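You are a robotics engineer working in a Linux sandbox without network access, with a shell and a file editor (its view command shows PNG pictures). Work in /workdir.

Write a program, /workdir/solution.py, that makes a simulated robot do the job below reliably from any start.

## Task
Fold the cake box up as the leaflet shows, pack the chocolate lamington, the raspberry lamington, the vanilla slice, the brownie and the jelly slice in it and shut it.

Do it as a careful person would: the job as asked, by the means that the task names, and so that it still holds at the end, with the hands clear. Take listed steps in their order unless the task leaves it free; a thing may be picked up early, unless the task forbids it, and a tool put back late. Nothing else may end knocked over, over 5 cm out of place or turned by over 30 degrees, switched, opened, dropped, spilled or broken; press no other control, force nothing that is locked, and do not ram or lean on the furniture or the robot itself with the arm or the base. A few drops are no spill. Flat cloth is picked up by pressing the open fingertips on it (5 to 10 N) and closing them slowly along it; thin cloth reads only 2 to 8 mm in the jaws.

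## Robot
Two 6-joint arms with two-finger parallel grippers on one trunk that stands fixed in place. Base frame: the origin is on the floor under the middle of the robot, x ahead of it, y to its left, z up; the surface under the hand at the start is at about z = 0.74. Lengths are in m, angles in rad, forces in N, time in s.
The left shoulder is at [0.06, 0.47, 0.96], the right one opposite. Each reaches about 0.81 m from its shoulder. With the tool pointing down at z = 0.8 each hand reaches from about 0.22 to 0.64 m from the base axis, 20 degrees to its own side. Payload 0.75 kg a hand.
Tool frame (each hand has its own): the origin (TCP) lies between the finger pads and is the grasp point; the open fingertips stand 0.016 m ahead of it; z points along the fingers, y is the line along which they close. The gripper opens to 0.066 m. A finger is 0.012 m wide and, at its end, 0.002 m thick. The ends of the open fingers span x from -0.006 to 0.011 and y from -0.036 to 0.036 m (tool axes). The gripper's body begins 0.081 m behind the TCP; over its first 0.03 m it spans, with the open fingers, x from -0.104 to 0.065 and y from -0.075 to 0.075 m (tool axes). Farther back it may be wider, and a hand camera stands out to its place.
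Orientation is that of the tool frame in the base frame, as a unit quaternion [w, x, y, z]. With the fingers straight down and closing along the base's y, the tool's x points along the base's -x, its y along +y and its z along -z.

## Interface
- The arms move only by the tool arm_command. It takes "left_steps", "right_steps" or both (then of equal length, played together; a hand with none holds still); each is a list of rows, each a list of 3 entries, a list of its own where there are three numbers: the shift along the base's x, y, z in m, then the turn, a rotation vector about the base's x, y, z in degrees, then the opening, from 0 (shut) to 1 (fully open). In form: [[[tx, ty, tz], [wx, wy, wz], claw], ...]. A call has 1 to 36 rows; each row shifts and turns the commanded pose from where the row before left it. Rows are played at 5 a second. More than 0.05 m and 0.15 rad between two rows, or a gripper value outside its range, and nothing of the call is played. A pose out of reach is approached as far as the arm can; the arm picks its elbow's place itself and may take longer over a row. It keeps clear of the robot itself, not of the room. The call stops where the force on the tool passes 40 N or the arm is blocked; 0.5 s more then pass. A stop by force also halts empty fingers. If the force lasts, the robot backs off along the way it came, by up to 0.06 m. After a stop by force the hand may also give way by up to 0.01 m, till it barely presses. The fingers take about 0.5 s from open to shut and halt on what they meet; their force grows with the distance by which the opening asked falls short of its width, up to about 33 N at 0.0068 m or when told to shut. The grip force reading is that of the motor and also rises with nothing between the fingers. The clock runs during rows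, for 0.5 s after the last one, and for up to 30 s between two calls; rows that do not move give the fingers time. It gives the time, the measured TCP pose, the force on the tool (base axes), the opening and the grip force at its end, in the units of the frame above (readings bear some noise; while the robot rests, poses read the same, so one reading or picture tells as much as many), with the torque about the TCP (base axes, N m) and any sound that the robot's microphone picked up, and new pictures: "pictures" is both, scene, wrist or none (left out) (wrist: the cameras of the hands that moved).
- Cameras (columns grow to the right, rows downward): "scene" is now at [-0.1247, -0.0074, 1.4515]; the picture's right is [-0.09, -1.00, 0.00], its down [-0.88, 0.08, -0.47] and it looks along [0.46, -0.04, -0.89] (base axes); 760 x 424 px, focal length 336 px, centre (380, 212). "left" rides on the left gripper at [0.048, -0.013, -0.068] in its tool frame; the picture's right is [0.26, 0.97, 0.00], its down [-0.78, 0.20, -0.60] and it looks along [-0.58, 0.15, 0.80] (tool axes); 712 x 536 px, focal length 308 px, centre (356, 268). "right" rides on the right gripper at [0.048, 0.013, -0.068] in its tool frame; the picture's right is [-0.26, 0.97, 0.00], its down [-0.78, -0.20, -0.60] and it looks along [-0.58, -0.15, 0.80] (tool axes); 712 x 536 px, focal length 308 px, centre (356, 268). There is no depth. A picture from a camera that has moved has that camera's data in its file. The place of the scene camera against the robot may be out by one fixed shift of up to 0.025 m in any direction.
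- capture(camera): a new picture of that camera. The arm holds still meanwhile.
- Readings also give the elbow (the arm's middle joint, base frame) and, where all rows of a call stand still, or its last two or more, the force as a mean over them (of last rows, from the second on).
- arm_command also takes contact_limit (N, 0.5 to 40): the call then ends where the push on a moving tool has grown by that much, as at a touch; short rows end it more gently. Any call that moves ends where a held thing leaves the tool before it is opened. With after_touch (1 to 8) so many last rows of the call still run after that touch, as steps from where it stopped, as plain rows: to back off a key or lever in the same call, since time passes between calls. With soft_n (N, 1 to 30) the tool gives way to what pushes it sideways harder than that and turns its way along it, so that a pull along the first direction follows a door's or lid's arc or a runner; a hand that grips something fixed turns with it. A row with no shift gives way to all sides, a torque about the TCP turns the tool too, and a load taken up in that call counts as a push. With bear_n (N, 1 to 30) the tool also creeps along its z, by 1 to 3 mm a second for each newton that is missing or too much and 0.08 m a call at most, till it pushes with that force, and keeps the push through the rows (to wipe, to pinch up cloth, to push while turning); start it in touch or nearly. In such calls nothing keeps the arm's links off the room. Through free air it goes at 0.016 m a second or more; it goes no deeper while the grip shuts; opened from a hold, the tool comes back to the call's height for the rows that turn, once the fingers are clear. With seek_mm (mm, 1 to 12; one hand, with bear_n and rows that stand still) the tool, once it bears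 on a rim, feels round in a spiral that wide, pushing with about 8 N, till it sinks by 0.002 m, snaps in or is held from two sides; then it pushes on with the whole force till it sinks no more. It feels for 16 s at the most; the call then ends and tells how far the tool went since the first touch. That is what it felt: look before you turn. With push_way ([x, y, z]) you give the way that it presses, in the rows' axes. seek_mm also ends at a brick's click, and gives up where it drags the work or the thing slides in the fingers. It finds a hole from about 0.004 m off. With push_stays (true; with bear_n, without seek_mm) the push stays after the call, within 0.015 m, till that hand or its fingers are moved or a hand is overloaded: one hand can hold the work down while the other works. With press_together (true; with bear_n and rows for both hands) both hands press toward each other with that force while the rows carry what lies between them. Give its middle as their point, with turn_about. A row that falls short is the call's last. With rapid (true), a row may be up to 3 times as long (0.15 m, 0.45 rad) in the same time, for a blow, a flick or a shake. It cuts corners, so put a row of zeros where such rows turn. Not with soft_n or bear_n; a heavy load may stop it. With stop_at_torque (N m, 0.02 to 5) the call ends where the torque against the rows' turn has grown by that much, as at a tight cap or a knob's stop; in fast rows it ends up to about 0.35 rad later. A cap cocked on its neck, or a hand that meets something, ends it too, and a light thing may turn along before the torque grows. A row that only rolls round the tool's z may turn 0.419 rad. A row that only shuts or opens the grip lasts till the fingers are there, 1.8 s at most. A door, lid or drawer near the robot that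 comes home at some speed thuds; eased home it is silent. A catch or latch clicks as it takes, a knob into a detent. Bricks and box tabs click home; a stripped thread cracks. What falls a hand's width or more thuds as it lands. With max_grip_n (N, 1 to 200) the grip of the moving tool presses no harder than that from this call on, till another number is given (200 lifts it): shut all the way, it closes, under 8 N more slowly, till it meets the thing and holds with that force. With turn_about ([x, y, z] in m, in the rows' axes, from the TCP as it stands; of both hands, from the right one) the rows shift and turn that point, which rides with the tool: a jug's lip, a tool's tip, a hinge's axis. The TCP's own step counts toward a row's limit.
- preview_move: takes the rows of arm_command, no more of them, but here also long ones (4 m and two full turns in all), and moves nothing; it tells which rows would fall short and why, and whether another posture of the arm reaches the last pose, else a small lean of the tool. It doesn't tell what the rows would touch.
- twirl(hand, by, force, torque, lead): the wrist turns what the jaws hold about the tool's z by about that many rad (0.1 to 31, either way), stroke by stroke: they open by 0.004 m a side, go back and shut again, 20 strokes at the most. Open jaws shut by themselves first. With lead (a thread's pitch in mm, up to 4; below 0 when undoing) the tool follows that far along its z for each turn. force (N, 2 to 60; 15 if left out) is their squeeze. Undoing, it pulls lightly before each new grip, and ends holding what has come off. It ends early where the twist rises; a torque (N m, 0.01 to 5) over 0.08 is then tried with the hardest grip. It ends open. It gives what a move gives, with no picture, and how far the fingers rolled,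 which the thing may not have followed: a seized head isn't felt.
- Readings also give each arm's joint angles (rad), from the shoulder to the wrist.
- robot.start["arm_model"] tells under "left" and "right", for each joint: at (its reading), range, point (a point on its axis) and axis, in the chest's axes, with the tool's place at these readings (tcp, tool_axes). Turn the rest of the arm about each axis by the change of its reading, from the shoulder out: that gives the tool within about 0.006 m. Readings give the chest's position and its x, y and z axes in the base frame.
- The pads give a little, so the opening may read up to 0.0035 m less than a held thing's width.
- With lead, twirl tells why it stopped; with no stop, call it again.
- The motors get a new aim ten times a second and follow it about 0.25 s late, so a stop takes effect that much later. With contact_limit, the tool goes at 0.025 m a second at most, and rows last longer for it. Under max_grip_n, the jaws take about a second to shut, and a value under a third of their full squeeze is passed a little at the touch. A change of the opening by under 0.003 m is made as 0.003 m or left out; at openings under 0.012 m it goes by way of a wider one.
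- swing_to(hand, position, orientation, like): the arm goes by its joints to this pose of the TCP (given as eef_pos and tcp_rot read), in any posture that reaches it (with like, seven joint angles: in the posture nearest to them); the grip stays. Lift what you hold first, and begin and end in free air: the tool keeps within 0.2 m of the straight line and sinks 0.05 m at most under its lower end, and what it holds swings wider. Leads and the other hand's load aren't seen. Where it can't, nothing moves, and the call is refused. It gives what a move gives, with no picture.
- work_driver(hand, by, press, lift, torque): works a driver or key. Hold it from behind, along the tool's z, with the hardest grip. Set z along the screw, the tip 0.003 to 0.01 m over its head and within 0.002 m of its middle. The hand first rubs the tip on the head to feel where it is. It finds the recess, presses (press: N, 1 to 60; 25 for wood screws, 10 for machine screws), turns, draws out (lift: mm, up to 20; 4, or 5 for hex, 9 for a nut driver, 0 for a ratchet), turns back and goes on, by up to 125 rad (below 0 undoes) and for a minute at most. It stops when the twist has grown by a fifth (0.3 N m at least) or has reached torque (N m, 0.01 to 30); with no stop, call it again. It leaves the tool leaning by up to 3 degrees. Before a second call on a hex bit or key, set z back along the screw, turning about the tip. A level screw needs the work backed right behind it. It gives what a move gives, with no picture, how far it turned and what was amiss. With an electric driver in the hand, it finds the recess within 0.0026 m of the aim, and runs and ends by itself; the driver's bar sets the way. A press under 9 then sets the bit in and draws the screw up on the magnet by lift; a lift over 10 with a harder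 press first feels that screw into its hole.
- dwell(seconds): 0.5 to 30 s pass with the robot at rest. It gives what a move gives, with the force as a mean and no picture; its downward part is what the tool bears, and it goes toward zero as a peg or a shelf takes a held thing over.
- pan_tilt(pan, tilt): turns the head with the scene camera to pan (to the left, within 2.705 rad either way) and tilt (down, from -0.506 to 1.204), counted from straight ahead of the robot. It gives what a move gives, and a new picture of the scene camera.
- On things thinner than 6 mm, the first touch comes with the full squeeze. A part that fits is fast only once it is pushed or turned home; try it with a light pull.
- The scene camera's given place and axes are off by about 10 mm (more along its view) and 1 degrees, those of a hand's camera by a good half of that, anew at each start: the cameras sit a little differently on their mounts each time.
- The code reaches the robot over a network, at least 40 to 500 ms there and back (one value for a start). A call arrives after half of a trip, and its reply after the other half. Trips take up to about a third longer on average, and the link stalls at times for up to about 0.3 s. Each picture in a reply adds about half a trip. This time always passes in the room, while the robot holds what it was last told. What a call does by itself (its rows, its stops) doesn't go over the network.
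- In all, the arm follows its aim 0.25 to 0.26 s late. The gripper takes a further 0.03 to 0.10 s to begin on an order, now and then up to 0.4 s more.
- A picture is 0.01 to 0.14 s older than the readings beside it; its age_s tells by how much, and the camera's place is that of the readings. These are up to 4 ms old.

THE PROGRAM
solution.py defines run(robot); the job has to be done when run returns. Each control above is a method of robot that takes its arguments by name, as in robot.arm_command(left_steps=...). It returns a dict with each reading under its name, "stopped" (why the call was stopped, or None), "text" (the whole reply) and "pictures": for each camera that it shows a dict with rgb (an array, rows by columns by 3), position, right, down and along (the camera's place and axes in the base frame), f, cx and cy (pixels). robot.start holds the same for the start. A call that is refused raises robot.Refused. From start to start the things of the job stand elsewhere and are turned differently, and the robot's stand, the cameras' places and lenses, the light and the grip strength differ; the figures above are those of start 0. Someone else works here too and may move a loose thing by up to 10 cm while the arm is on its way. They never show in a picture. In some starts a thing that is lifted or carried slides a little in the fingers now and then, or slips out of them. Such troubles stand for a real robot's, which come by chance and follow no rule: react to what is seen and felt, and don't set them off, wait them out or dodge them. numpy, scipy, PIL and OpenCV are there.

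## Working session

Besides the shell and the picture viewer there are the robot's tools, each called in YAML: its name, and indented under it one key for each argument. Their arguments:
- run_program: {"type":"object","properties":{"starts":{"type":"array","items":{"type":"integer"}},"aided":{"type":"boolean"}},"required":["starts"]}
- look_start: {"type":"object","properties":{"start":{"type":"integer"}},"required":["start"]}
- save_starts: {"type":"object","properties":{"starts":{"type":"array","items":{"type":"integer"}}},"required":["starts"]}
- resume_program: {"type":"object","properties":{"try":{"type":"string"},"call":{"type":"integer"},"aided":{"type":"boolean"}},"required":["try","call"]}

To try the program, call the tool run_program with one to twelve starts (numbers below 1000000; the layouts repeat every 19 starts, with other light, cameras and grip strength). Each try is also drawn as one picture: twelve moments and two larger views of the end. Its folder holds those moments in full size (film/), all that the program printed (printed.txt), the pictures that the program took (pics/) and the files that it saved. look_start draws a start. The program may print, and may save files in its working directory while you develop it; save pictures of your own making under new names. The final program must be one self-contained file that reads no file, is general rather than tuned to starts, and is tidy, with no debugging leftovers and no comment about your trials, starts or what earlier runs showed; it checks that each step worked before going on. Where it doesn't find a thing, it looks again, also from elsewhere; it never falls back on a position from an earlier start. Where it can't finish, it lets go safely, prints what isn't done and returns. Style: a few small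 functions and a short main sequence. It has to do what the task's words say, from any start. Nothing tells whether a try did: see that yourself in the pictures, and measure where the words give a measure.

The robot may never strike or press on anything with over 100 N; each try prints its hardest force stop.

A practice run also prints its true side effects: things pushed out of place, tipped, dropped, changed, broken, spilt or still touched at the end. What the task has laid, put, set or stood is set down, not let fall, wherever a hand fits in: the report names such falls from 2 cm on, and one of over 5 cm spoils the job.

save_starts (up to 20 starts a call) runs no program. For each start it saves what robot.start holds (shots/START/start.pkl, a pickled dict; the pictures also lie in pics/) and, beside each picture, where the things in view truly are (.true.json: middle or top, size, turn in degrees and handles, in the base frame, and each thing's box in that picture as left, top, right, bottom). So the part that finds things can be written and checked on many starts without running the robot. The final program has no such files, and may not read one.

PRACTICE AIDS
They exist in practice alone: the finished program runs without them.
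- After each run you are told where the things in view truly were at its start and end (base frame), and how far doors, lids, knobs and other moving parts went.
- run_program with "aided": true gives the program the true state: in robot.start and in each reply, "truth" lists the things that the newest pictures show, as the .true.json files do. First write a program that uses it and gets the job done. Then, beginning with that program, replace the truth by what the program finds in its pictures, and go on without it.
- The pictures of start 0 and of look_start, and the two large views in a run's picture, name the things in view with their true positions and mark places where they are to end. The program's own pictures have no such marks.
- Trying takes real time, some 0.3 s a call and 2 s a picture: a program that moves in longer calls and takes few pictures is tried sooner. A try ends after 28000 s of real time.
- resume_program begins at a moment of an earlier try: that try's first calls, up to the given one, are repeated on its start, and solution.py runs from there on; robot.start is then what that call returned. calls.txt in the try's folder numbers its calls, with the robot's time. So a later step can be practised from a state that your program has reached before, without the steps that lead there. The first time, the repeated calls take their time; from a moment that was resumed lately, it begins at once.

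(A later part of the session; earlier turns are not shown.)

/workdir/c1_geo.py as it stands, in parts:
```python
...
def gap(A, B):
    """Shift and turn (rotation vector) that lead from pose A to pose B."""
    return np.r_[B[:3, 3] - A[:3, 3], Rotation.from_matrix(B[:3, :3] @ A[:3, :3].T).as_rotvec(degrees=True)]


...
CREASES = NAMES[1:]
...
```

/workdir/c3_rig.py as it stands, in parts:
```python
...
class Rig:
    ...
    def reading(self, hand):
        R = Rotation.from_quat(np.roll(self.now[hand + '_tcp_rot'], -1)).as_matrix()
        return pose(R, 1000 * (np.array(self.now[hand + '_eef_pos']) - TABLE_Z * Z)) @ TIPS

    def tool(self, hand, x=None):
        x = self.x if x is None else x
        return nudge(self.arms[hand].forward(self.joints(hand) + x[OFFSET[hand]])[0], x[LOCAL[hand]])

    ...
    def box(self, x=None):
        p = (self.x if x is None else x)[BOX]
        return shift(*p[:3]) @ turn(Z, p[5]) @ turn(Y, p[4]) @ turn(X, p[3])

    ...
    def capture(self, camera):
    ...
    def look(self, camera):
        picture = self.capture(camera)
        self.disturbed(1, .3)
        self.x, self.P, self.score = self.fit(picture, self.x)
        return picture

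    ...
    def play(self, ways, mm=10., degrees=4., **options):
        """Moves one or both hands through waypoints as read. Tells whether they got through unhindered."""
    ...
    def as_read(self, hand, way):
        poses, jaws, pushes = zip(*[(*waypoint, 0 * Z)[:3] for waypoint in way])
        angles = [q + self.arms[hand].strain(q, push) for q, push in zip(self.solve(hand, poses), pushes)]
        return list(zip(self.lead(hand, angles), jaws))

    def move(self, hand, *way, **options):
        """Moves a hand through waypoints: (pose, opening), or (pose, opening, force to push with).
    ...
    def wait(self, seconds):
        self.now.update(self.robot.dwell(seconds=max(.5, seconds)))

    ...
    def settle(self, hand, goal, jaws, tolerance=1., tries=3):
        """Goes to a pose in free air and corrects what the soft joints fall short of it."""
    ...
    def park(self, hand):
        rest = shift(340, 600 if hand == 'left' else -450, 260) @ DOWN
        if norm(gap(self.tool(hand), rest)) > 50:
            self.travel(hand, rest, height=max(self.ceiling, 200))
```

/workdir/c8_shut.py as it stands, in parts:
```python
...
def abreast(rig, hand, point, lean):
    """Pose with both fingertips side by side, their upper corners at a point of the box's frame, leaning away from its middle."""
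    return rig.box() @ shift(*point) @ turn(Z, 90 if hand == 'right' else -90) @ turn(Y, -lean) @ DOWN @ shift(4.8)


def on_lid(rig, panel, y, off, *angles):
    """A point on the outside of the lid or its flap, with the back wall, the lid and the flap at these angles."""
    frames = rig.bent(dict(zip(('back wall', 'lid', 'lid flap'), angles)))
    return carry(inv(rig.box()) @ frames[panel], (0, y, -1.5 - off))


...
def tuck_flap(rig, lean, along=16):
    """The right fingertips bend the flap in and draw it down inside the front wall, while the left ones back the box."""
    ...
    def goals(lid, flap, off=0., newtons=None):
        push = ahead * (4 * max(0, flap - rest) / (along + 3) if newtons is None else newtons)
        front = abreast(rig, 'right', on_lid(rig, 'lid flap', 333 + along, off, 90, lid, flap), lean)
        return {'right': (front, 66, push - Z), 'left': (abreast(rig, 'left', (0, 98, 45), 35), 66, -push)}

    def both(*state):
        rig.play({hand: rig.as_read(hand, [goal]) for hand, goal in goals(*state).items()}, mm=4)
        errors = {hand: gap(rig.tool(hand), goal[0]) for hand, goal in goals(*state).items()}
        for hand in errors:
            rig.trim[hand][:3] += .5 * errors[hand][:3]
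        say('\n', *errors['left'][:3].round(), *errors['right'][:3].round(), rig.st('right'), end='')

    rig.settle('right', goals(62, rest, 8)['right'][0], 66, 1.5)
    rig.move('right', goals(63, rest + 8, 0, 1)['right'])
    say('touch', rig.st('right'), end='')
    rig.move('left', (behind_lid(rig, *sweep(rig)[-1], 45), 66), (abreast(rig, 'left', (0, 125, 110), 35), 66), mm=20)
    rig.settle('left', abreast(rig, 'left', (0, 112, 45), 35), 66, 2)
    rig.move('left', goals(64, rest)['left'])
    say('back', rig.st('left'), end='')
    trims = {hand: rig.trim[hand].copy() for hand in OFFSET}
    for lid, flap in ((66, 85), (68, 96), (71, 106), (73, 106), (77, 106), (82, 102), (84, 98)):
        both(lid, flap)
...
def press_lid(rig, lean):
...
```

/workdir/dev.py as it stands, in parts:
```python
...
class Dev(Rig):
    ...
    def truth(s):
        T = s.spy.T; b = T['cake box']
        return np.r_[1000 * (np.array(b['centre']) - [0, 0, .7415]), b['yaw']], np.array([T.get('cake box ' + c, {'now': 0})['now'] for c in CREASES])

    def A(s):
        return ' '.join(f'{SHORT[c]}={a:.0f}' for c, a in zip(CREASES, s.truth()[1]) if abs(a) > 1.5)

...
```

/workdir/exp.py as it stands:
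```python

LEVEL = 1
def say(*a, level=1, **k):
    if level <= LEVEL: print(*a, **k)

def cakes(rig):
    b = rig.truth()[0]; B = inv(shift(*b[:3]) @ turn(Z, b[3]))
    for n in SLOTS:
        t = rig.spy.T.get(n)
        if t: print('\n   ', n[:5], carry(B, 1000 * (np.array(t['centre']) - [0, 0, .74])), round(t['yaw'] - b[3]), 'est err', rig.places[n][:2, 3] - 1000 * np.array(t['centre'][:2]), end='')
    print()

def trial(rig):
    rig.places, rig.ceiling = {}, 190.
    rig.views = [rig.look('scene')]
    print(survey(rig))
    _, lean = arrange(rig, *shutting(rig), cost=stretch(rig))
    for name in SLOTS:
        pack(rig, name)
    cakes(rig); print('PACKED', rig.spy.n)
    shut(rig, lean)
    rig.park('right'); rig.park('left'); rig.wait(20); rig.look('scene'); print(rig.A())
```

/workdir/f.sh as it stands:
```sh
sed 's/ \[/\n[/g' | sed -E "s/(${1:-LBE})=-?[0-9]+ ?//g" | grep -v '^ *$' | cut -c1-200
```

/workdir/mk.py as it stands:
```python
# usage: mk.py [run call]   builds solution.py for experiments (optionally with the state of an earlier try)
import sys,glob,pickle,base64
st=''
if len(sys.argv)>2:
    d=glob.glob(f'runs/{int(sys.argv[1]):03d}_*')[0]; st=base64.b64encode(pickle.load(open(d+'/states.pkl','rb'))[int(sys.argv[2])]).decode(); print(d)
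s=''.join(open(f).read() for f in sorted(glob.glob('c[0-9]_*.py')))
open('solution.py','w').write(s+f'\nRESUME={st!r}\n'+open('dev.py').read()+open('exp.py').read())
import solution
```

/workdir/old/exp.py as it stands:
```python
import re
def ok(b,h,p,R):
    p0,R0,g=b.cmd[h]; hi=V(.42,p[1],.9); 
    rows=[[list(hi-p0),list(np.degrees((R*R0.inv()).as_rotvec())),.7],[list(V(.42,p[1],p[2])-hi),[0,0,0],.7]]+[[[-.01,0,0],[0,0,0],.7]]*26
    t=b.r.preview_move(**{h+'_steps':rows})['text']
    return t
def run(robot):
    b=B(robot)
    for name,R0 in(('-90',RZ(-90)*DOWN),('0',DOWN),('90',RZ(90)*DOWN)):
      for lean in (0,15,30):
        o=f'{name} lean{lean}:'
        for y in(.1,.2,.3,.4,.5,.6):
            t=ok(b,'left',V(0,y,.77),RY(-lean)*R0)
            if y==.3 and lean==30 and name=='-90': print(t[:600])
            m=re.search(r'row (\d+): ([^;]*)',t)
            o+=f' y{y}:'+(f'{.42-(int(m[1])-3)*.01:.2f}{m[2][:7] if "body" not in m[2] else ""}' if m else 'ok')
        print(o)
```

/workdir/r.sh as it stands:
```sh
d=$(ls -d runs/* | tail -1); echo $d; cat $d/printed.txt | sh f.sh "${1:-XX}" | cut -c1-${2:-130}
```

resume_program:
  try: "054_start10"
  call: 375
  aided: true

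```text
start 10: the program ran to its end; ended at 1409 s after 230 calls; force stops 0; side effects: none; picture: runs/055_start10/film.png
truly, at the start (base frame, m): cake box middle [0.409, 0.338, 0.741], turned 4.0 degrees; chocolate lamington middle [0.464, -0.157, 0.764], turned 58.0 degrees; cake box inside top [0.409, 0.34, 0.743], turned 4.0 degrees; raspberry lamington middle [0.505, -0.091, 0.764], turned 58.0 degrees; vanilla slice middle [0.392, -0.112, 0.763], turned 58.0 degrees; brownie middle [0.432, -0.047, 0.762], turned 58.0 degrees; jelly slice middle [0.327, -0.046, 0.763], turned 58.0 degrees; cake box front wall middle [0.418, 0.215, 0.741], turned to -0.0 degrees (shut 90.0, open 0.0); cake box wall top middle [0.42, 0.185, 0.741], turned to -0.0 degrees (shut 90.0, open 0.0); cake box left front ear middle [0.3, 0.207, 0.741], turned to -0.0 degrees (shut 90.0, open 0.0); cake box inner wall middle [0.423, 0.156, 0.741], turned to -0.0 degrees (shut 90.0, open 0.0); cake box left side middle [0.291, 0.329, 0.741], turned to 0.0 degrees (shut 90.0, open 0.0); cake box right front ear middle [0.536, 0.225, 0.741], turned to -0.0 degrees (shut 90.0, open 0.0); cake box right side middle [0.526, 0.347, 0.741], turned to 0.0 degrees (shut 90.0, open 0.0); cake board middle [0.412, -0.08, 0.745], turned 58.0 degrees; cake box back wall middle [0.399, 0.461, 0.741], turned to -0.0 degrees (shut 90.0, open 0.0)
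truly, at the end (base frame, m): cake box middle [0.346, 0.151, 0.741], turned 0.0 degrees; chocolate lamington middle [0.311, 0.111, 0.757], turned 90.0 degrees; cake box inside top [0.346, 0.153, 0.743], turned 0.0 degrees; raspberry lamington middle [0.378, 0.115, 0.757], turned 91.0 degrees; vanilla slice middle [0.344, 0.185, 0.756], turned 1.0 degrees; brownie middle [0.394, 0.181, 0.755], turned 2.0 degrees; jelly slice middle [0.296, 0.18, 0.756], turned 0.0 degrees; cake box lid flap middle [0.346, 0.305, 0.97], turned to 69.4 degrees (shut 90.0, open 0.0); cake box lid middle [0.346, 0.304, 0.869], turned to 31.7 degrees (shut 90.0, open 0.0); cake box left lid wing middle [0.262, 0.285, 0.877], turned to 99.8 degrees (shut 90.0, open 0.0); cake box right lid wing middle [0.432, 0.285, 0.877], turned to 90.7 degrees (shut 90.0, open 0.0); cake box back wall middle [0.346, 0.266, 0.761], turned to 46.0 degrees (shut 90.0, open 0.0); cake box right back ear middle [0.409, 0.247, 0.769], turned to 85.6 degrees (shut 90.0, open 0.0); cake box left back ear middle [0.284, 0.246, 0.768], turned to 87.0 degrees (shut 90.0, open 0.0)
truly, parts that move: cake box front wall turns from 90 (shut) to 0 (open) degrees: -0 at the start, -0 to 90.5 on the way, 89.6 at the end; cake box wall top turns from 90 (shut) to 0 (open) degrees: -0 at the start, -0 to 78.7 on the way, 78.7 at the end; cake box left front ear turns from 90 (shut) to 0 (open) degrees: -0 at the start, -0 to 89.6 on the way, 89.6 at the end; cake box inner wall turns from 90 (shut) to 0 (open) degrees: -0 at the start, -0 to 100.6 on the way, 100.4 at the end; cake box left side turns from 90 (shut) to 0 (open) degrees: 0 at the start, 0 to 91.2 on the way, 90.1 at the end; cake box right front ear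 turns from 90 (shut) to 0 (open) degrees: -0 at the start, -0 to 89.9 on the way, 89.9 at the end; cake box right side turns from 90 (shut) to 0 (open) degrees: 0 at the start, 0 to 89.4 on the way, 88.6 at the end; cake box back wall turns from 90 (shut) to 0 (open) degrees: -0 at the start, -0 to 90.5 on the way, 46 at the end
=90 LFE=90 RBE=83 LBE=85 FW=90 WT=79 IW=100 BW=90 LID=61 FL=66 RW=91 LW=100)touch  [582](9,-92,117 w65 g0 F-2,-15,-3 b7,-1,-1 y2 RS=88 LS=90 RFE=90 LFE=90 RBE=83 LBE=85 FW=90 WT=79 IW=100 BW=90 LID=57 FL=78 RW=91 LW=100)back  [586](1,102,42 w66 g1 F-3,3,6 b5,-26,-1 y0 RS=88 LS=90 RFE=90 LFE=90 RBE=87 LBE=88 FW=90 WT=79 IW=100 BW=59 LID=38 FL=70 RW=91 LW=100)
 -1.0 10.0 -4.0 30.0 -20.0 -10.0  [587](-30,-63,123 w66 g0 F0,1,2 b5,-27,-1 y0 RS=88 LS=90 RFE=90 LFE=90 RBE=88 LBE=88 FW=90 WT=79 IW=100 BW=69 LID=34 FL=70 RW=91 LW=100)
 1.0 13.0 -5.0 23.0 -17.0 -9.0  [588](-23,-66,114 w66 g0 F-2,-3,1 b4,-28,-1 y0 RS=88 LS=90 RFE=90 LFE=90 RBE=88 LBE=89 FW=90 WT=79 IW=100 BW=73 LID=34 FL=70 RW=91 LW=100)
 3.0 15.0 -8.0 18.0 -16.0 -11.0  [589](-18,-66,106 w66 g0 F-0,1,2 b4,-28,-1 y0 RS=88 LS=90 RFE=90 LFE=90 RBE=88 LBE=89 FW=90 WT=79 IW=100 BW=75 LID=34 FL=70 RW=91 LW=100)
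 1.0 9.0 -4.0 10.0 -8.0 -5.0  [590](-10,-76,94 w66 g0 F0,1,3 b4,-28,-1 y0 RS=88 LS=90 RFE=90 LFE=90 RBE=88 LBE=88 FW=90 WT=79 IW=100 BW=68 LID=34 FL=70 RW=91 LW=100)
 -2.0 4.0 -4.0 4.0 -3.0 -3.0  [591](-4,-83,79 w66 g0 F-0,1,2 b4,-28,-1 y0 RS=88 LS=90 RFE=90 LFE=90 RBE=87 LBE=88 FW=90 WT=79 IW=100 BW=62 LID=34 FL=70 RW=91 LW=100)
 -1.0 0.0 -2.0 0.0 1.0 -1.0  [592](-0,-89,62 w66 g0 F0,0,3 b4,-28,-1 y0 RS=88 LS=90 RFE=90 LFE=90 RBE=87 LBE=88 FW=90 WT=79 IW=100 BW=60 LID=34 FL=70 RW=91 LW=100)
 -1.0 -1.0 -1.0 -3.0 0.0 -7.0  [593](3,-90,62 w66 g0 F1,2,-1 b4,-28,-1 y0 RS=88 LS=90 RFE=90 LFE=90 RBE=87 LBE=88 FW=90 WT=79 IW=100 BW=59 LID=34 FL=70 RW=91 LW=100)
 -0.0 1.0 -1.0 18.0 -8.0 -5.0  [594](-18,-87,66 w66 g0 F5,7,-4 b4,-28,-1 y0 RS=88 LS=90 RFE=90 LFE=90 RBE=87 LBE=88 FW=90 WT=79 IW=100 BW=60 LID=36 FL=70 RW=91 LW=100)let  [595](-8,-103,125 w66 g0 F1,0,-4 b4,-28,-1 y0 RS=88 LS=90 RFE=90 LFE=90 RBE=87 LBE=88 FW=90 WT=79 IW=100 BW=61 LID=36 FL=70 RW=91 LW=100) [596](-8,-61,86 w66 g0 F2,1,2 b4,-28,-1 y0 RS=88 LS=90 RFE=90 LFE=90 RBE=87 LBE=88 FW=90 WT=79 IW=100 BW=61 LID=36 FL=70 RW=91 LW=100) [597](-14,-75,35 w66 g0 F0,1,3 b4,-28,-1 y0 RS=88 LS=90 RFE=90 LFE=90 RBE=87 LBE=88 FW=90 WT=79 IW=100 BW=61 LID=36 FL=70 RW=91 LW=100) [600](-8,-62,73 w66 g0 F1,0,-4 b4,-28,-1 y0 RS=88 LS=90 RFE=90 LFE=90 RBE=86 LBE=87 FW=90 WT=79 IW=100 BW=52 LID=35 FL=70 RW=91 LW=100) [601](-9,-145,135 w66 g0 F4,7,-3 b4,-28,-1 y0 RS=88 LS=90 RFE=90 LFE=90 RBE=86 LBE=87 FW=90 WT=79 IW=100 BW=52 LID=35 FL=70 RW=91 LW=100)RS=89 LS=90 RFE=90 LFE=90 RBE=86 LBE=87 FW=90 WT=79 IW=100 BW=46 LID=32 FL=69 RW=91 LW=100
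real 472 calls 605
```

```bash
cd /workdir; sh r.sh 'RS|LS|RFE|LFE|FW|WT|IW|RBE|LBE|RW|LW' 150 | grep -n '' | sed -n '1,200p' | awk 'NR<8 || /pack|PACK|est err|stop|touch|back|let/ || NR>55' | head -90
```

```text
1:runs/055_start10
2:02:41:04
3:['chocolate lamington', 'raspberry lamington', 'vanilla slice', 'brownie', 'jelly slice']
4:arrange
5:[340. 180.] 0
6:[35, 45] 9
7:shove 
9:pack chocolate lamington right (90, 24) 0 4.2
18:pack raspberry lamington right (90, 35) 0 1.7
27:pack raspberry lamington left (270, 0) 0 5.0
36:pack vanilla slice left (270, 35) 0 3.8
45:pack brownie left (270, 24) 0 4.2
54:pack jelly slice left (270, 0) 0 4.5
56:[-4.   1.1 -1.9]spot
57:[0.3 0.1 0.2]
58:[545](-14,-226,21 w32 g7 F-2,4,3 b1,1,-1 y-0 BW=23 FL=66 )
59:[548](-51,27,92 w31 g4 F4,-3,-2 b0,1,-1 y0 BW=23 FL=66 )
60:[550](-50,28,75 w31 g4 F1,0,1 b0,1,-1 y0 BW=23 FL=66 )
61:[552](-49,27,24 w31 g5 F-3,3,2 b0,1,-1 y0 BW=23 FL=66 )
62:[554](-48,26,14 w31 g5 F0,1,-0 b0,1,-1 y0 BW=23 FL=66 )
63:    choco
64:[-34.  -41.   17.5] 90 est err
65:[-1.5  3. ]
66:    raspb
67:[ 33.  -37.   17.5] 90 est err
68:[-1.1 -1.9]
69:    vanil
70:[-1.  33.  16.5] 1 est err
71:[-0.3 -3.2]
72:    brown
73:[48.  29.  15.5] 1 est err
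74:[  1.5 -12.4]
75:    jelly
76:[-49.   28.   16.5] 0 est err
77:[ 1.3 -1.1]
78:PACKED 558
79:stop 45 
80:[564](1,-104,39 w66 g0 F-4,-6,2 b-1,-0,-1 y0 BW=23 FL=66 )
81:[569](-2,220,176 w66 g0 F1,0,-4 b-0,-1,-1 y0 BW=23 LID=4 FL=66 )
82:[570](-2,94,196 w66 g0 F-4,2,1 b-0,-1,-1 y0 BW=23 LID=8 FL=66 )
83:[571](-2,49,172 w66 g0 F-3,3,2 b-0,-1,-1 y0 BW=23 LID=23 FL=66 )
84:[572](-1,21,143 w66 g0 F-0,1,4 b-0,-1,-1 y0 BW=23 LID=40 FL=66 )
85:[574](-1,4,105 w66 g0 F-0,0,3 b-0,-1,-1 y0 BW=90 LID=61 FL=66 )
86:[577](0,1,106 w66 g0 F1,0,1 b-0,-1,-1 y0 BW=90 LID=61 FL=66 )touch 
87:[582](9,-92,117 w65 g0 F-2,-15,-3 b7,-1,-1 y2 BW=90 LID=57 FL=78 )back 
88:[586](1,102,42 w66 g1 F-3,3,6 b5,-26,-1 y0 BW=59 LID=38 FL=70 )
89: -1.0 10.0 -4.0 30.0 -20.0 -10.0 
90:[587](-30,-63,123 w66 g0 F0,1,2 b5,-27,-1 y0 BW=69 LID=34 FL=70 )
91: 1.0 13.0 -5.0 23.0 -17.0 -9.0 
92:[588](-23,-66,114 w66 g0 F-2,-3,1 b4,-28,-1 y0 BW=73 LID=34 FL=70 )
93: 3.0 15.0 -8.0 18.0 -16.0 -11.0 
94:[589](-18,-66,106 w66 g0 F-0,1,2 b4,-28,-1 y0 BW=75 LID=34 FL=70 )
95: 1.0 9.0 -4.0 10.0 -8.0 -5.0 
96:[590](-10,-76,94 w66 g0 F0,1,3 b4,-28,-1 y0 BW=68 LID=34 FL=70 )
97: -2.0 4.0 -4.0 4.0 -3.0 -3.0 
98:[591](-4,-83,79 w66 g0 F-0,1,2 b4,-28,-1 y0 BW=62 LID=34 FL=70 )
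99: -1.0 0.0 -2.0 0.0 1.0 -1.0 
100:[592](-0,-89,62 w66 g0 F0,0,3 b4,-28,-1 y0 BW=60 LID=34 FL=70 )
101: -1.0 -1.0 -1.0 -3.0 0.0 -7.0 
102:[593](3,-90,62 w66 g0 F1,2,-1 b4,-28,-1 y0 BW=59 LID=34 FL=70 )
103: -0.0 1.0 -1.0 18.0 -8.0 -5.0 
104:[594](-18,-87,66 w66 g0 F5,7,-4 b4,-28,-1 y0 BW=60 LID=36 FL=70 )let 
105:[595](-8,-103,125 w66 g0 F1,0,-4 b4,-28,-1 y0 BW=61 LID=36 FL=70 )
106:[596](-8,-61,86 w66 g0 F2,1,2 b4,-28,-1 y0 BW=61 LID=36 FL=70 )
107:[597](-14,-75,35 w66 g0 F0,1,3 b4,-28,-1 y0 BW=61 LID=36 FL=70 )
108:[600](-8,-62,73 w66 g0 F1,0,-4 b4,-28,-1 y0 BW=52 LID=35 FL=70 )
109:[601](-9,-145,135 w66 g0 F4,7,-3 b4,-28,-1 y0 BW=52 LID=35 FL=70 )BW=46 LID=32 FL=69 
110:real 472 calls 605
```

View /workdir/runs/055_start10/film.png

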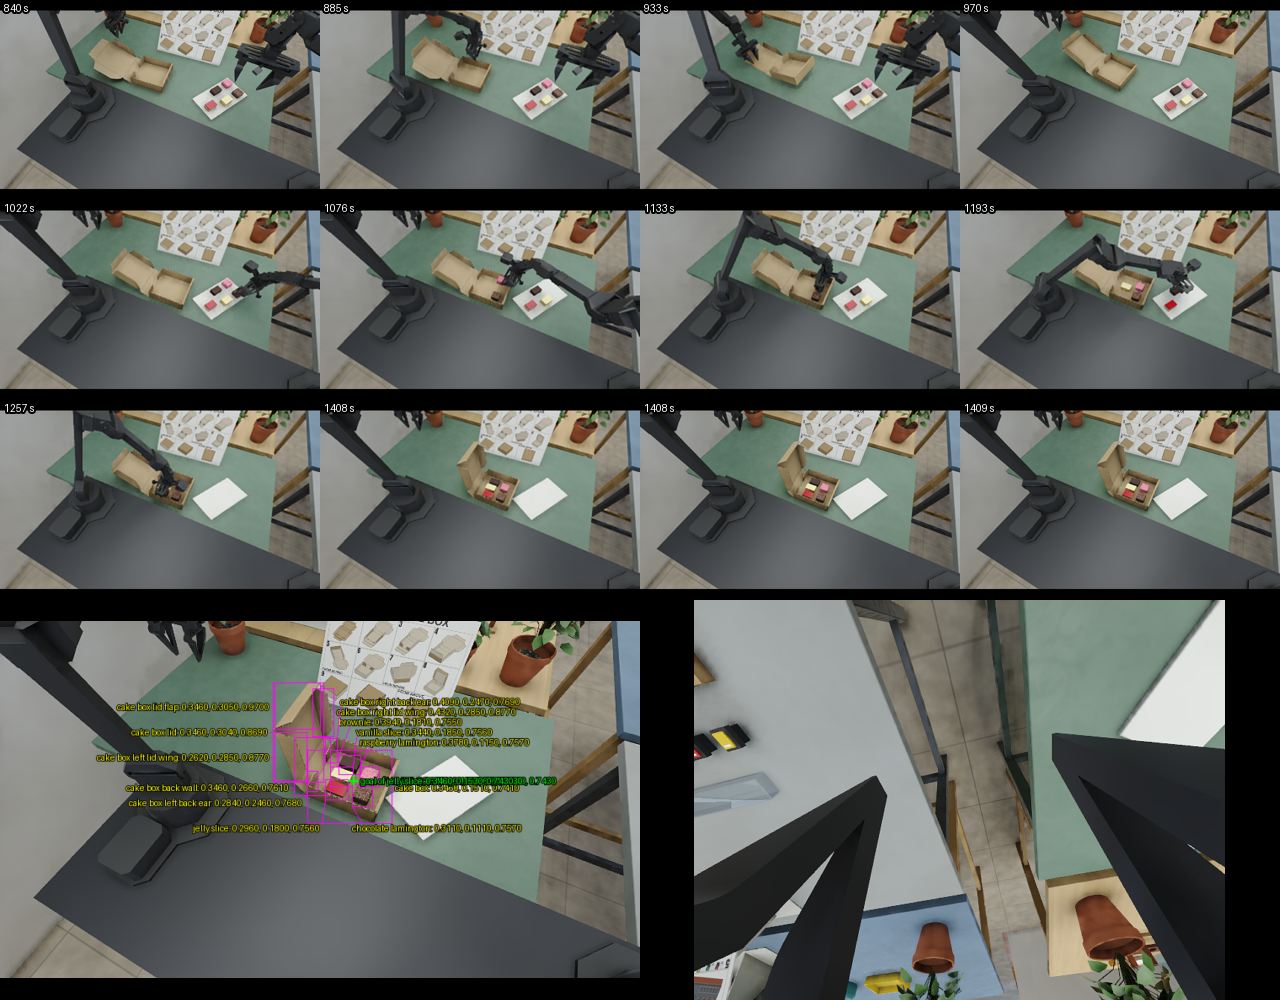

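```bash
cd /workdir; python3 - <<'E'
s=open('c8_shut.py').read()
s=s.replace("""    rig.settle('right', goals(62, rest, 8)['right'][0], 66, 1.5)
""","""    rig.move('right', (abreast(rig, 'right', (0, -140, 135), lean), 66), goals(62, rest, 30)['right'][:2], mm=20)
    rig.settle('right', goals(62, rest, 8)['right'][0], 66, 1.5)
""")
s=s.replace("say('\\n', *errors['left'][:3].round(), *errors['right'][:3].round(), rig.st('right'), end='')","say(' [', *errors['left'][:3].round(), *errors['right'][:3].round(), rig.st('right')[2:], end='')")
open('c8_shut.py','w').write(s)
s=open('exp.py').read()
s=s[:s.index('def trial')]+'''def trial(rig):
    lean = 45
    tuck_flap(rig, lean); press_lid(rig, lean)
    rig.park('right'); rig.park('left'); rig.wait(20); rig.look('scene'); print(rig.A())
'''
open('exp.py','w').write(s)
E
python3 mk.py 55 577
```

```text
runs/055_start10
```

resume_program:
  try: "055_start10"
  call: 577
  aided: true

```text
start 10: the program ran to its end; ended at 1408 s after 29 calls; force stops 0; side effects: none; picture: runs/056_start10/film.png
truly, at the start (base frame, m): cake box middle [0.409, 0.338, 0.741], turned 4.0 degrees; chocolate lamington middle [0.464, -0.157, 0.764], turned 58.0 degrees; cake box inside top [0.409, 0.34, 0.743], turned 4.0 degrees; raspberry lamington middle [0.505, -0.091, 0.764], turned 58.0 degrees; vanilla slice middle [0.392, -0.112, 0.763], turned 58.0 degrees; brownie middle [0.432, -0.047, 0.762], turned 58.0 degrees; jelly slice middle [0.327, -0.046, 0.763], turned 58.0 degrees; cake box front wall middle [0.418, 0.215, 0.741], turned to -0.0 degrees (shut 90.0, open 0.0); cake box wall top middle [0.42, 0.185, 0.741], turned to -0.0 degrees (shut 90.0, open 0.0); cake box left front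 ear middle [0.3, 0.207, 0.741], turned to -0.0 degrees (shut 90.0, open 0.0); cake box inner wall middle [0.423, 0.156, 0.741], turned to -0.0 degrees (shut 90.0, open 0.0); cake box left side middle [0.291, 0.329, 0.741], turned to 0.0 degrees (shut 90.0, open 0.0); cake box right front ear middle [0.536, 0.225, 0.741], turned to -0.0 degrees (shut 90.0, open 0.0); cake box right side middle [0.526, 0.347, 0.741], turned to 0.0 degrees (shut 90.0, open 0.0); cake board middle [0.412, -0.08, 0.745], turned 58.0 degrees; cake box back wall middle [0.399, 0.461, 0.741], turned to -0.0 degrees (shut 90.0, open 0.0)
truly, at the end (base frame, m): cake box middle [0.34, 0.152, 0.741], turned 0.0 degrees; chocolate lamington middle [0.306, 0.11, 0.757], turned 90.0 degrees; cake box inside top [0.34, 0.154, 0.743], turned 0.0 degrees; raspberry lamington middle [0.373, 0.115, 0.757], turned 91.0 degrees; vanilla slice middle [0.338, 0.185, 0.756], turned 1.0 degrees; brownie middle [0.388, 0.182, 0.755], turned 2.0 degrees; jelly slice middle [0.291, 0.18, 0.756], turned 0.0 degrees; cake box lid flap middle [0.34, 0.292, 0.972], turned to 69.6 degrees (shut 90.0, open 0.0); cake box lid middle [0.34, 0.298, 0.871], turned to 34.7 degrees (shut 90.0, open 0.0); cake box right lid wing middle [0.426, 0.278, 0.877], turned to 90.7 degrees (shut 90.0, open 0.0); cake box left lid wing middle [0.256, 0.278, 0.877], turned to 99.8 degrees (shut 90.0, open 0.0); cake box back wall middle [0.34, 0.267, 0.761], turned to 47.0 degrees (shut 90.0, open 0.0); cake box right back ear middle [0.403, 0.247, 0.769], turned to 85.7 degrees (shut 90.0, open 0.0); cake box left back ear middle [0.278, 0.246, 0.768], turned to 87.0 degrees (shut 90.0, open 0.0)
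truly, parts that move: cake box front wall turns from 90 (shut) to 0 (open) degrees: -0 at the start, -0 to 90.5 on the way, 89.6 at the end; cake box wall top turns from 90 (shut) to 0 (open) degrees: -0 at the start, -0 to 78.7 on the way, 78.7 at the end; cake box left front ear turns from 90 (shut) to 0 (open) degrees: -0 at the start, -0 to -0 on the way, -0 at the end; cake box inner wall turns from 90 (shut) to 0 (open) degrees: -0 at the start, -0 to -0 on the way, -0 at the end; cake box left side turns from 90 (shut) to 0 (open) degrees: 0 at the start, 0 to 90.6 on the way, 90.1 at the end; cake box right front ear turns from 90 (shut) to 0 (open) degrees: -0 at the start, -0 to -0 on the way, -0 at the end; cake box right side turns from 90 (shut) to 0 (open) degrees: 0 at the start, 0 to 89.4 on the way, 88.6 at the end; cake box back wall turns from 90 (shut) to 0 (open) degrees: -0 at the start, -0 to 90.5 on the way, 47 at the end
02:55:23
touch  [583](-1,-84,123 w66 g0 F-4,-7,2 b-0,-1,-1 y0 RS=89 LS=90 RFE=90 LFE=90 RBE=83 LBE=85 FW=90 WT=79 IW=100 BW=90 LID=62 FL=73 RW=91 LW=100)back  [587](-0,102,42 w66 g0 F-3,2,3 b-0,-1,-1 y0 RS=89 LS=90 RFE=90 LFE=90 RBE=90 LBE=90 FW=90 WT=79 IW=100 BW=89 LID=63 FL=74 RW=91 LW=100) [ 3.0 10.0 -3.0 16.0 -10.0 -4.0 588](-16,-73,117 w66 g0 F-1,-3,2 b-2,-22,-1 y0 RS=89 LS=90 RFE=90 LFE=90 RBE=88 LBE=89 FW=90 WT=79 IW=100 BW=76 LID=39 FL=70 RW=91 LW=100) [ 3.0 12.0 -4.0 16.0 -13.0 -7.0 589](-16,-70,112 w66 g0 F-1,-0,2 b-2,-26,-1 y1 RS=89 LS=90 RFE=90 LFE=90 RBE=88 LBE=89 FW=90 WT=79 IW=100 BW=74 LID=38 FL=70 RW=91 LW=100) [ 3.0 14.0 -5.0 15.0 -12.0 -7.0 590](-15,-70,102 w66 g0 F-0,-0,2 b-2,-26,-1 y1 RS=89 LS=90 RFE=90 LFE=90 RBE=88 LBE=89 FW=90 WT=79 IW=100 BW=76 LID=38 FL=70 RW=91 LW=100) [ -1.0 9.0 -6.0 7.0 -8.0 -4.0 591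](-7,-76,93 w66 g0 F-0,-0,1 b-2,-26,-1 y0 RS=89 LS=90 RFE=90 LFE=90 RBE=88 LBE=88 FW=90 WT=79 IW=100 BW=70 LID=37 FL=70 RW=91 LW=100) [ -4.0 5.0 -6.0 3.0 -2.0 -1.0 592](-3,-84,78 w66 g0 F1,1,2 b-2,-26,-1 y0 RS=89 LS=90 RFE=90 LFE=90 RBE=88 LBE=88 FW=90 WT=79 IW=100 BW=65 LID=37 FL=70 RW=91 LW=100) [ -4.0 -0.0 -3.0 -0.0 1.0 0.0 593](0,-89,61 w66 g0 F-0,-0,2 b-2,-26,-1 y0 RS=89 LS=90 RFE=90 LFE=90 RBE=87 LBE=88 FW=90 WT=79 IW=100 BW=60 LID=37 FL=70 RW=91 LW=100) [ 0.0 -2.0 -0.0 -3.0 2.0 -0.0 594](3,-92,55 w66 g0 F0,1,3 b-2,-26,-1 y0 RS=89 LS=90 RFE=90 LFE=90 RBE=87 LBE=88 FW=90 WT=79 IW=100 BW=58 LID=37 FL=70 RW=91 LW=100) [ -1.0 0.0 -1.0 2.0 2.0 2.0 595](-2,-98,59 w66 g0 F3,7,-4 b-2,-27,-1 y0 RS=89 LS=90 RFE=90 LFE=90 RBE=87 LBE=88 FW=90 WT=79 IW=100 BW=59 LID=38 FL=70 RW=91 LW=100)let  [596](0,-108,121 w66 g0 F1,2,-4 b-2,-27,-1 y0 RS=89 LS=90 RFE=90 LFE=90 RBE=87 LBE=88 FW=90 WT=79 IW=100 BW=59 LID=38 FL=70 RW=91 LW=100) [597](1,-65,83 w66 g0 F0,-1,2 b-2,-27,-1 y0 RS=89 LS=90 RFE=90 LFE=90 RBE=87 LBE=88 FW=90 WT=79 IW=100 BW=60 LID=38 FL=70 RW=91 LW=100) [598](-6,-78,35 w65 g0 F-1,-3,8 b-2,-27,-1 y0 RS=89 LS=90 RFE=90 LFE=90 RBE=87 LBE=88 FW=90 WT=79 IW=100 BW=60 LID=38 FL=70 RW=91 LW=100) [601](-2,-65,69 w66 g0 F-0,1,-4 b-2,-27,-1 y0 RS=89 LS=90 RFE=90 LFE=90 RBE=86 LBE=87 FW=90 WT=79 IW=100 BW=51 LID=37 FL=70 RW=91 LW=100) [602](0,-151,130 w66 g0 F4,5,-3 b-2,-27,-1 y0 RS=89 LS=90 RFE=90 LFE=90 RBE=86 LBE=87 FW=90 WT=79 IW=100 BW=51 LID=37 FL=70 RW=91 LW=100)RS=89 LS=90 RFE=90 LFE=90 RBE=86 LBE=87 FW=90 WT=79 IW=100 BW=47 LID=35 FL=70 RW=91 LW=100
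real 164 calls 606
```

```bash
cd /workdir; cat > exp2.py <<'E'
def trial(rig):
    lean, along, rest, ahead = 45, 16, 66, rig.box()[:3, 1]
    def goals(lid, flap, off=0., newtons=None):
        push = ahead * (4 * max(0, flap - rest) / (along + 3) if newtons is None else newtons)
        front = abreast(rig, 'right', on_lid(rig, 'lid flap', 333 + along, off, 90, lid, flap), lean)
        return {'right': (front, 66, push - Z), 'left': (abreast(rig, 'left', (0, 98, 45), 35), 66, -push)}
    rig.capture('right'); rig.capture('left')
    print(rig.trim, gap(rig.tool('right'), rig.aim['right']), gap(rig.reading('right'), rig.aim['right']), gap(rig.reading('left'), rig.aim['left']))
    for lid, flap, n in ((63,74,1),(64,76,1),(65,78,1),(66,80,1),(66,80,1.5),(66,82,2),(66,84,2.5),(66,85,3),(66,85,3.5),(66,85,4)):
        rig.play({hand: rig.as_read(hand, [goal]) for hand, goal in goals(lid, flap, 0, n).items()}, mm=4)
        print(lid, flap, n, rig.st('right'), rig.st('left')[:24])
        rig.capture('right')
        if rig.truth()[1][CREASES.index('lid')] < 50: break
E
python3 - <<'E'
s=open('/workdir/exp.py').read()
open('/workdir/exp.py','w').write(s[:s.index('def trial')]+open('/workdir/exp2.py').read())
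E
python3 mk.py 56 587
```

```text
runs/056_start10
```

resume_program:
  try: "056_start10"
  call: 587
  aided: true

```text
start 10: the program ran to its end; ended at 1338 s after 16 calls; force stops 0; side effects: slice box back is still touched; picture: runs/057_start10/film.png
truly, at the start (base frame, m): cake box middle [0.409, 0.338, 0.741], turned 4.0 degrees; chocolate lamington middle [0.464, -0.157, 0.764], turned 58.0 degrees; cake box inside top [0.409, 0.34, 0.743], turned 4.0 degrees; raspberry lamington middle [0.505, -0.091, 0.764], turned 58.0 degrees; vanilla slice middle [0.392, -0.112, 0.763], turned 58.0 degrees; brownie middle [0.432, -0.047, 0.762], turned 58.0 degrees; jelly slice middle [0.327, -0.046, 0.763], turned 58.0 degrees; cake box front wall middle [0.418, 0.215, 0.741], turned to -0.0 degrees (shut 90.0, open 0.0); cake box wall top middle [0.42, 0.185, 0.741], turned to -0.0 degrees (shut 90.0, open 0.0); cake box left front ear middle [0.3, 0.207, 0.741], turned to -0.0 degrees (shut 90.0, open 0.0); cake box inner wall middle [0.423, 0.156, 0.741], turned to -0.0 degrees (shut 90.0, open 0.0); cake box left side middle [0.291, 0.329, 0.741], turned to 0.0 degrees (shut 90.0, open 0.0); cake box right front ear middle [0.536, 0.225, 0.741], turned to -0.0 degrees (shut 90.0, open 0.0); cake box right side middle [0.526, 0.347, 0.741], turned to 0.0 degrees (shut 90.0, open 0.0); cake board middle [0.412, -0.08, 0.745], turned 58.0 degrees; cake box back wall middle [0.399, 0.461, 0.741], turned to -0.0 degrees (shut 90.0, open 0.0)
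truly, at the end (base frame, m): cake box middle [0.341, 0.16, 0.741], turned 1.0 degrees; chocolate lamington middle [0.307, 0.118, 0.757], turned 90.0 degrees; cake box inside top [0.341, 0.161, 0.743], turned 1.0 degrees; raspberry lamington middle [0.374, 0.123, 0.757], turned 91.0 degrees; vanilla slice middle [0.339, 0.193, 0.756], turned 2.0 degrees; brownie middle [0.389, 0.19, 0.755], turned 2.0 degrees; jelly slice middle [0.292, 0.187, 0.756], turned 1.0 degrees; cake box back wall middle [0.34, 0.264, 0.767], turned to 73.4 degrees (shut 90.0, open 0.0); cake box left back ear middle [0.278, 0.253, 0.768], turned to 88.7 degrees (shut 90.0, open 0.0); cake box wall top middle [0.342, 0.066, 0.795], turned to 78.7 degrees (shut 90.0, open 0.0); cake box right back ear middle [0.403, 0.255, 0.769], turned to 88.2 degrees (shut 90.0, open 0.0); cake box lid middle [0.34, 0.236, 0.877], turned to 39.7 degrees (shut 90.0, open 0.0); cake box inner wall middle [0.342, 0.07, 0.77], turned to 100.4 degrees (shut 90.0, open 0.0); cake box front wall middle [0.342, 0.063, 0.768], turned to 89.6 degrees (shut 90.0, open 0.0); cake box lid flap middle [0.341, 0.178, 0.96], turned to 69.9 degrees (shut 90.0, open 0.0); cake box left lid wing middle [0.257, 0.214, 0.872], turned to 99.8 degrees (shut 90.0, open 0.0)
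truly, parts that move: cake box front wall turns from 90 (shut) to 0 (open) degrees: -0 at the start, -0 to 89.6 on the way, 89.6 at the end; cake box wall top turns from 90 (shut) to 0 (open) degrees: -0 at the start, -0 to 78.7 on the way, 78.7 at the end; cake box left front ear turns from 90 (shut) to 0 (open) degrees: -0 at the start, -0 to -0 on the way, -0 at the end; cake box inner wall turns from 90 (shut) to 0 (open) degrees: -0 at the start, -0 to 100.4 on the way, 100.4 at the end; cake box left side turns from 90 (shut) to 0 (open) degrees: 0 at the start, 0 to 90.1 on the way, 90.1 at the end; cake box right front ear turns from 90 (shut) to 0 (open) degrees: -0 at the start, -0 to -0 on the way, -0 at the end; cake box right side turns from 90 (shut) to 0 (open) degrees: 0 at the start, 0 to 88.6 on the way, 88.6 at the end; cake box back wall turns from 90 (shut) to 0 (open) degrees: -0 at the start, -0 to 90.5 on the way, 73.4 at the end
03:00:01
{'left': array([ 4.2, -2.7, -1.1,  0.7, -1.9,  0.9]), 'right': array([ 0.8,  5. ,  9.1,  1.1, -1.2, -0.8])} [-11.8  11.   -8.1  -1.9  -6.3   4.3] [-2.2  8.1  0.9  0.4 -1.1 -0.5] [ 5.3 -2.9 -3.2  0.6 -1.6  1.1]
63 74 1  [590](-1,-83,124 w66 g0 F-3,-5,2 b-0,-1,-1 y0 RS=89 LS=90 RFE=90 LFE=90 RBE=90 LBE=90 FW=90 WT=79 IW=100 BW=89 LID=63 FL=75 RW=91 LW=100)  [590](0,101,42 w66 g0 F
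64 76 1  [592](-1,-81,124 w66 g0 F-0,-1,4 b-0,-1,-1 y0 RS=89 LS=90 RFE=90 LFE=90 RBE=90 LBE=90 FW=90 WT=79 IW=100 BW=90 LID=62 FL=79 RW=91 LW=100)  [592](1,101,42 w66 g0 F
65 78 1  [594](-1,-84,118 w66 g0 F1,-0,3 b-0,-1,-1 y0 RS=89 LS=90 RFE=90 LFE=90 RBE=90 LBE=90 FW=90 WT=79 IW=100 BW=90 LID=63 FL=80 RW=91 LW=100)  [594](1,101,42 w66 g0 F
66 80 1  [596](-2,-85,113 w66 g0 F-4,-8,2 b-0,-1,-1 y0 RS=89 LS=90 RFE=90 LFE=90 RBE=90 LBE=90 FW=90 WT=79 IW=100 BW=90 LID=65 FL=83 RW=91 LW=100)  [596](1,101,42 w66 g0 F
66 80 1.5  [598](-2,-84,113 w66 g0 F-4,-8,3 b-0,-1,-1 y0 RS=89 LS=90 RFE=90 LFE=90 RBE=90 LBE=90 FW=90 WT=79 IW=100 BW=90 LID=64 FL=85 RW=91 LW=100)  [598](1,100,43 w66 g0 F
66 82 2  [600](-1,-82,115 w66 g0 F-2,-6,2 b-0,-1,-1 y0 RS=89 LS=90 RFE=90 LFE=90 RBE=90 LBE=90 FW=90 WT=79 IW=100 BW=90 LID=63 FL=91 RW=91 LW=100)  [600](1,100,43 w66 g0 F
66 84 2.5  [602](-2,-82,113 w66 g0 F-4,-8,3 b-0,-2,-1 y0 RS=89 LS=90 RFE=90 LFE=90 RBE=90 LBE=90 FW=90 WT=79 IW=100 BW=90 LID=60 FL=96 RW=91 LW=100)  [602](-0,100,43 w66 g0 
real 30 calls 603
```

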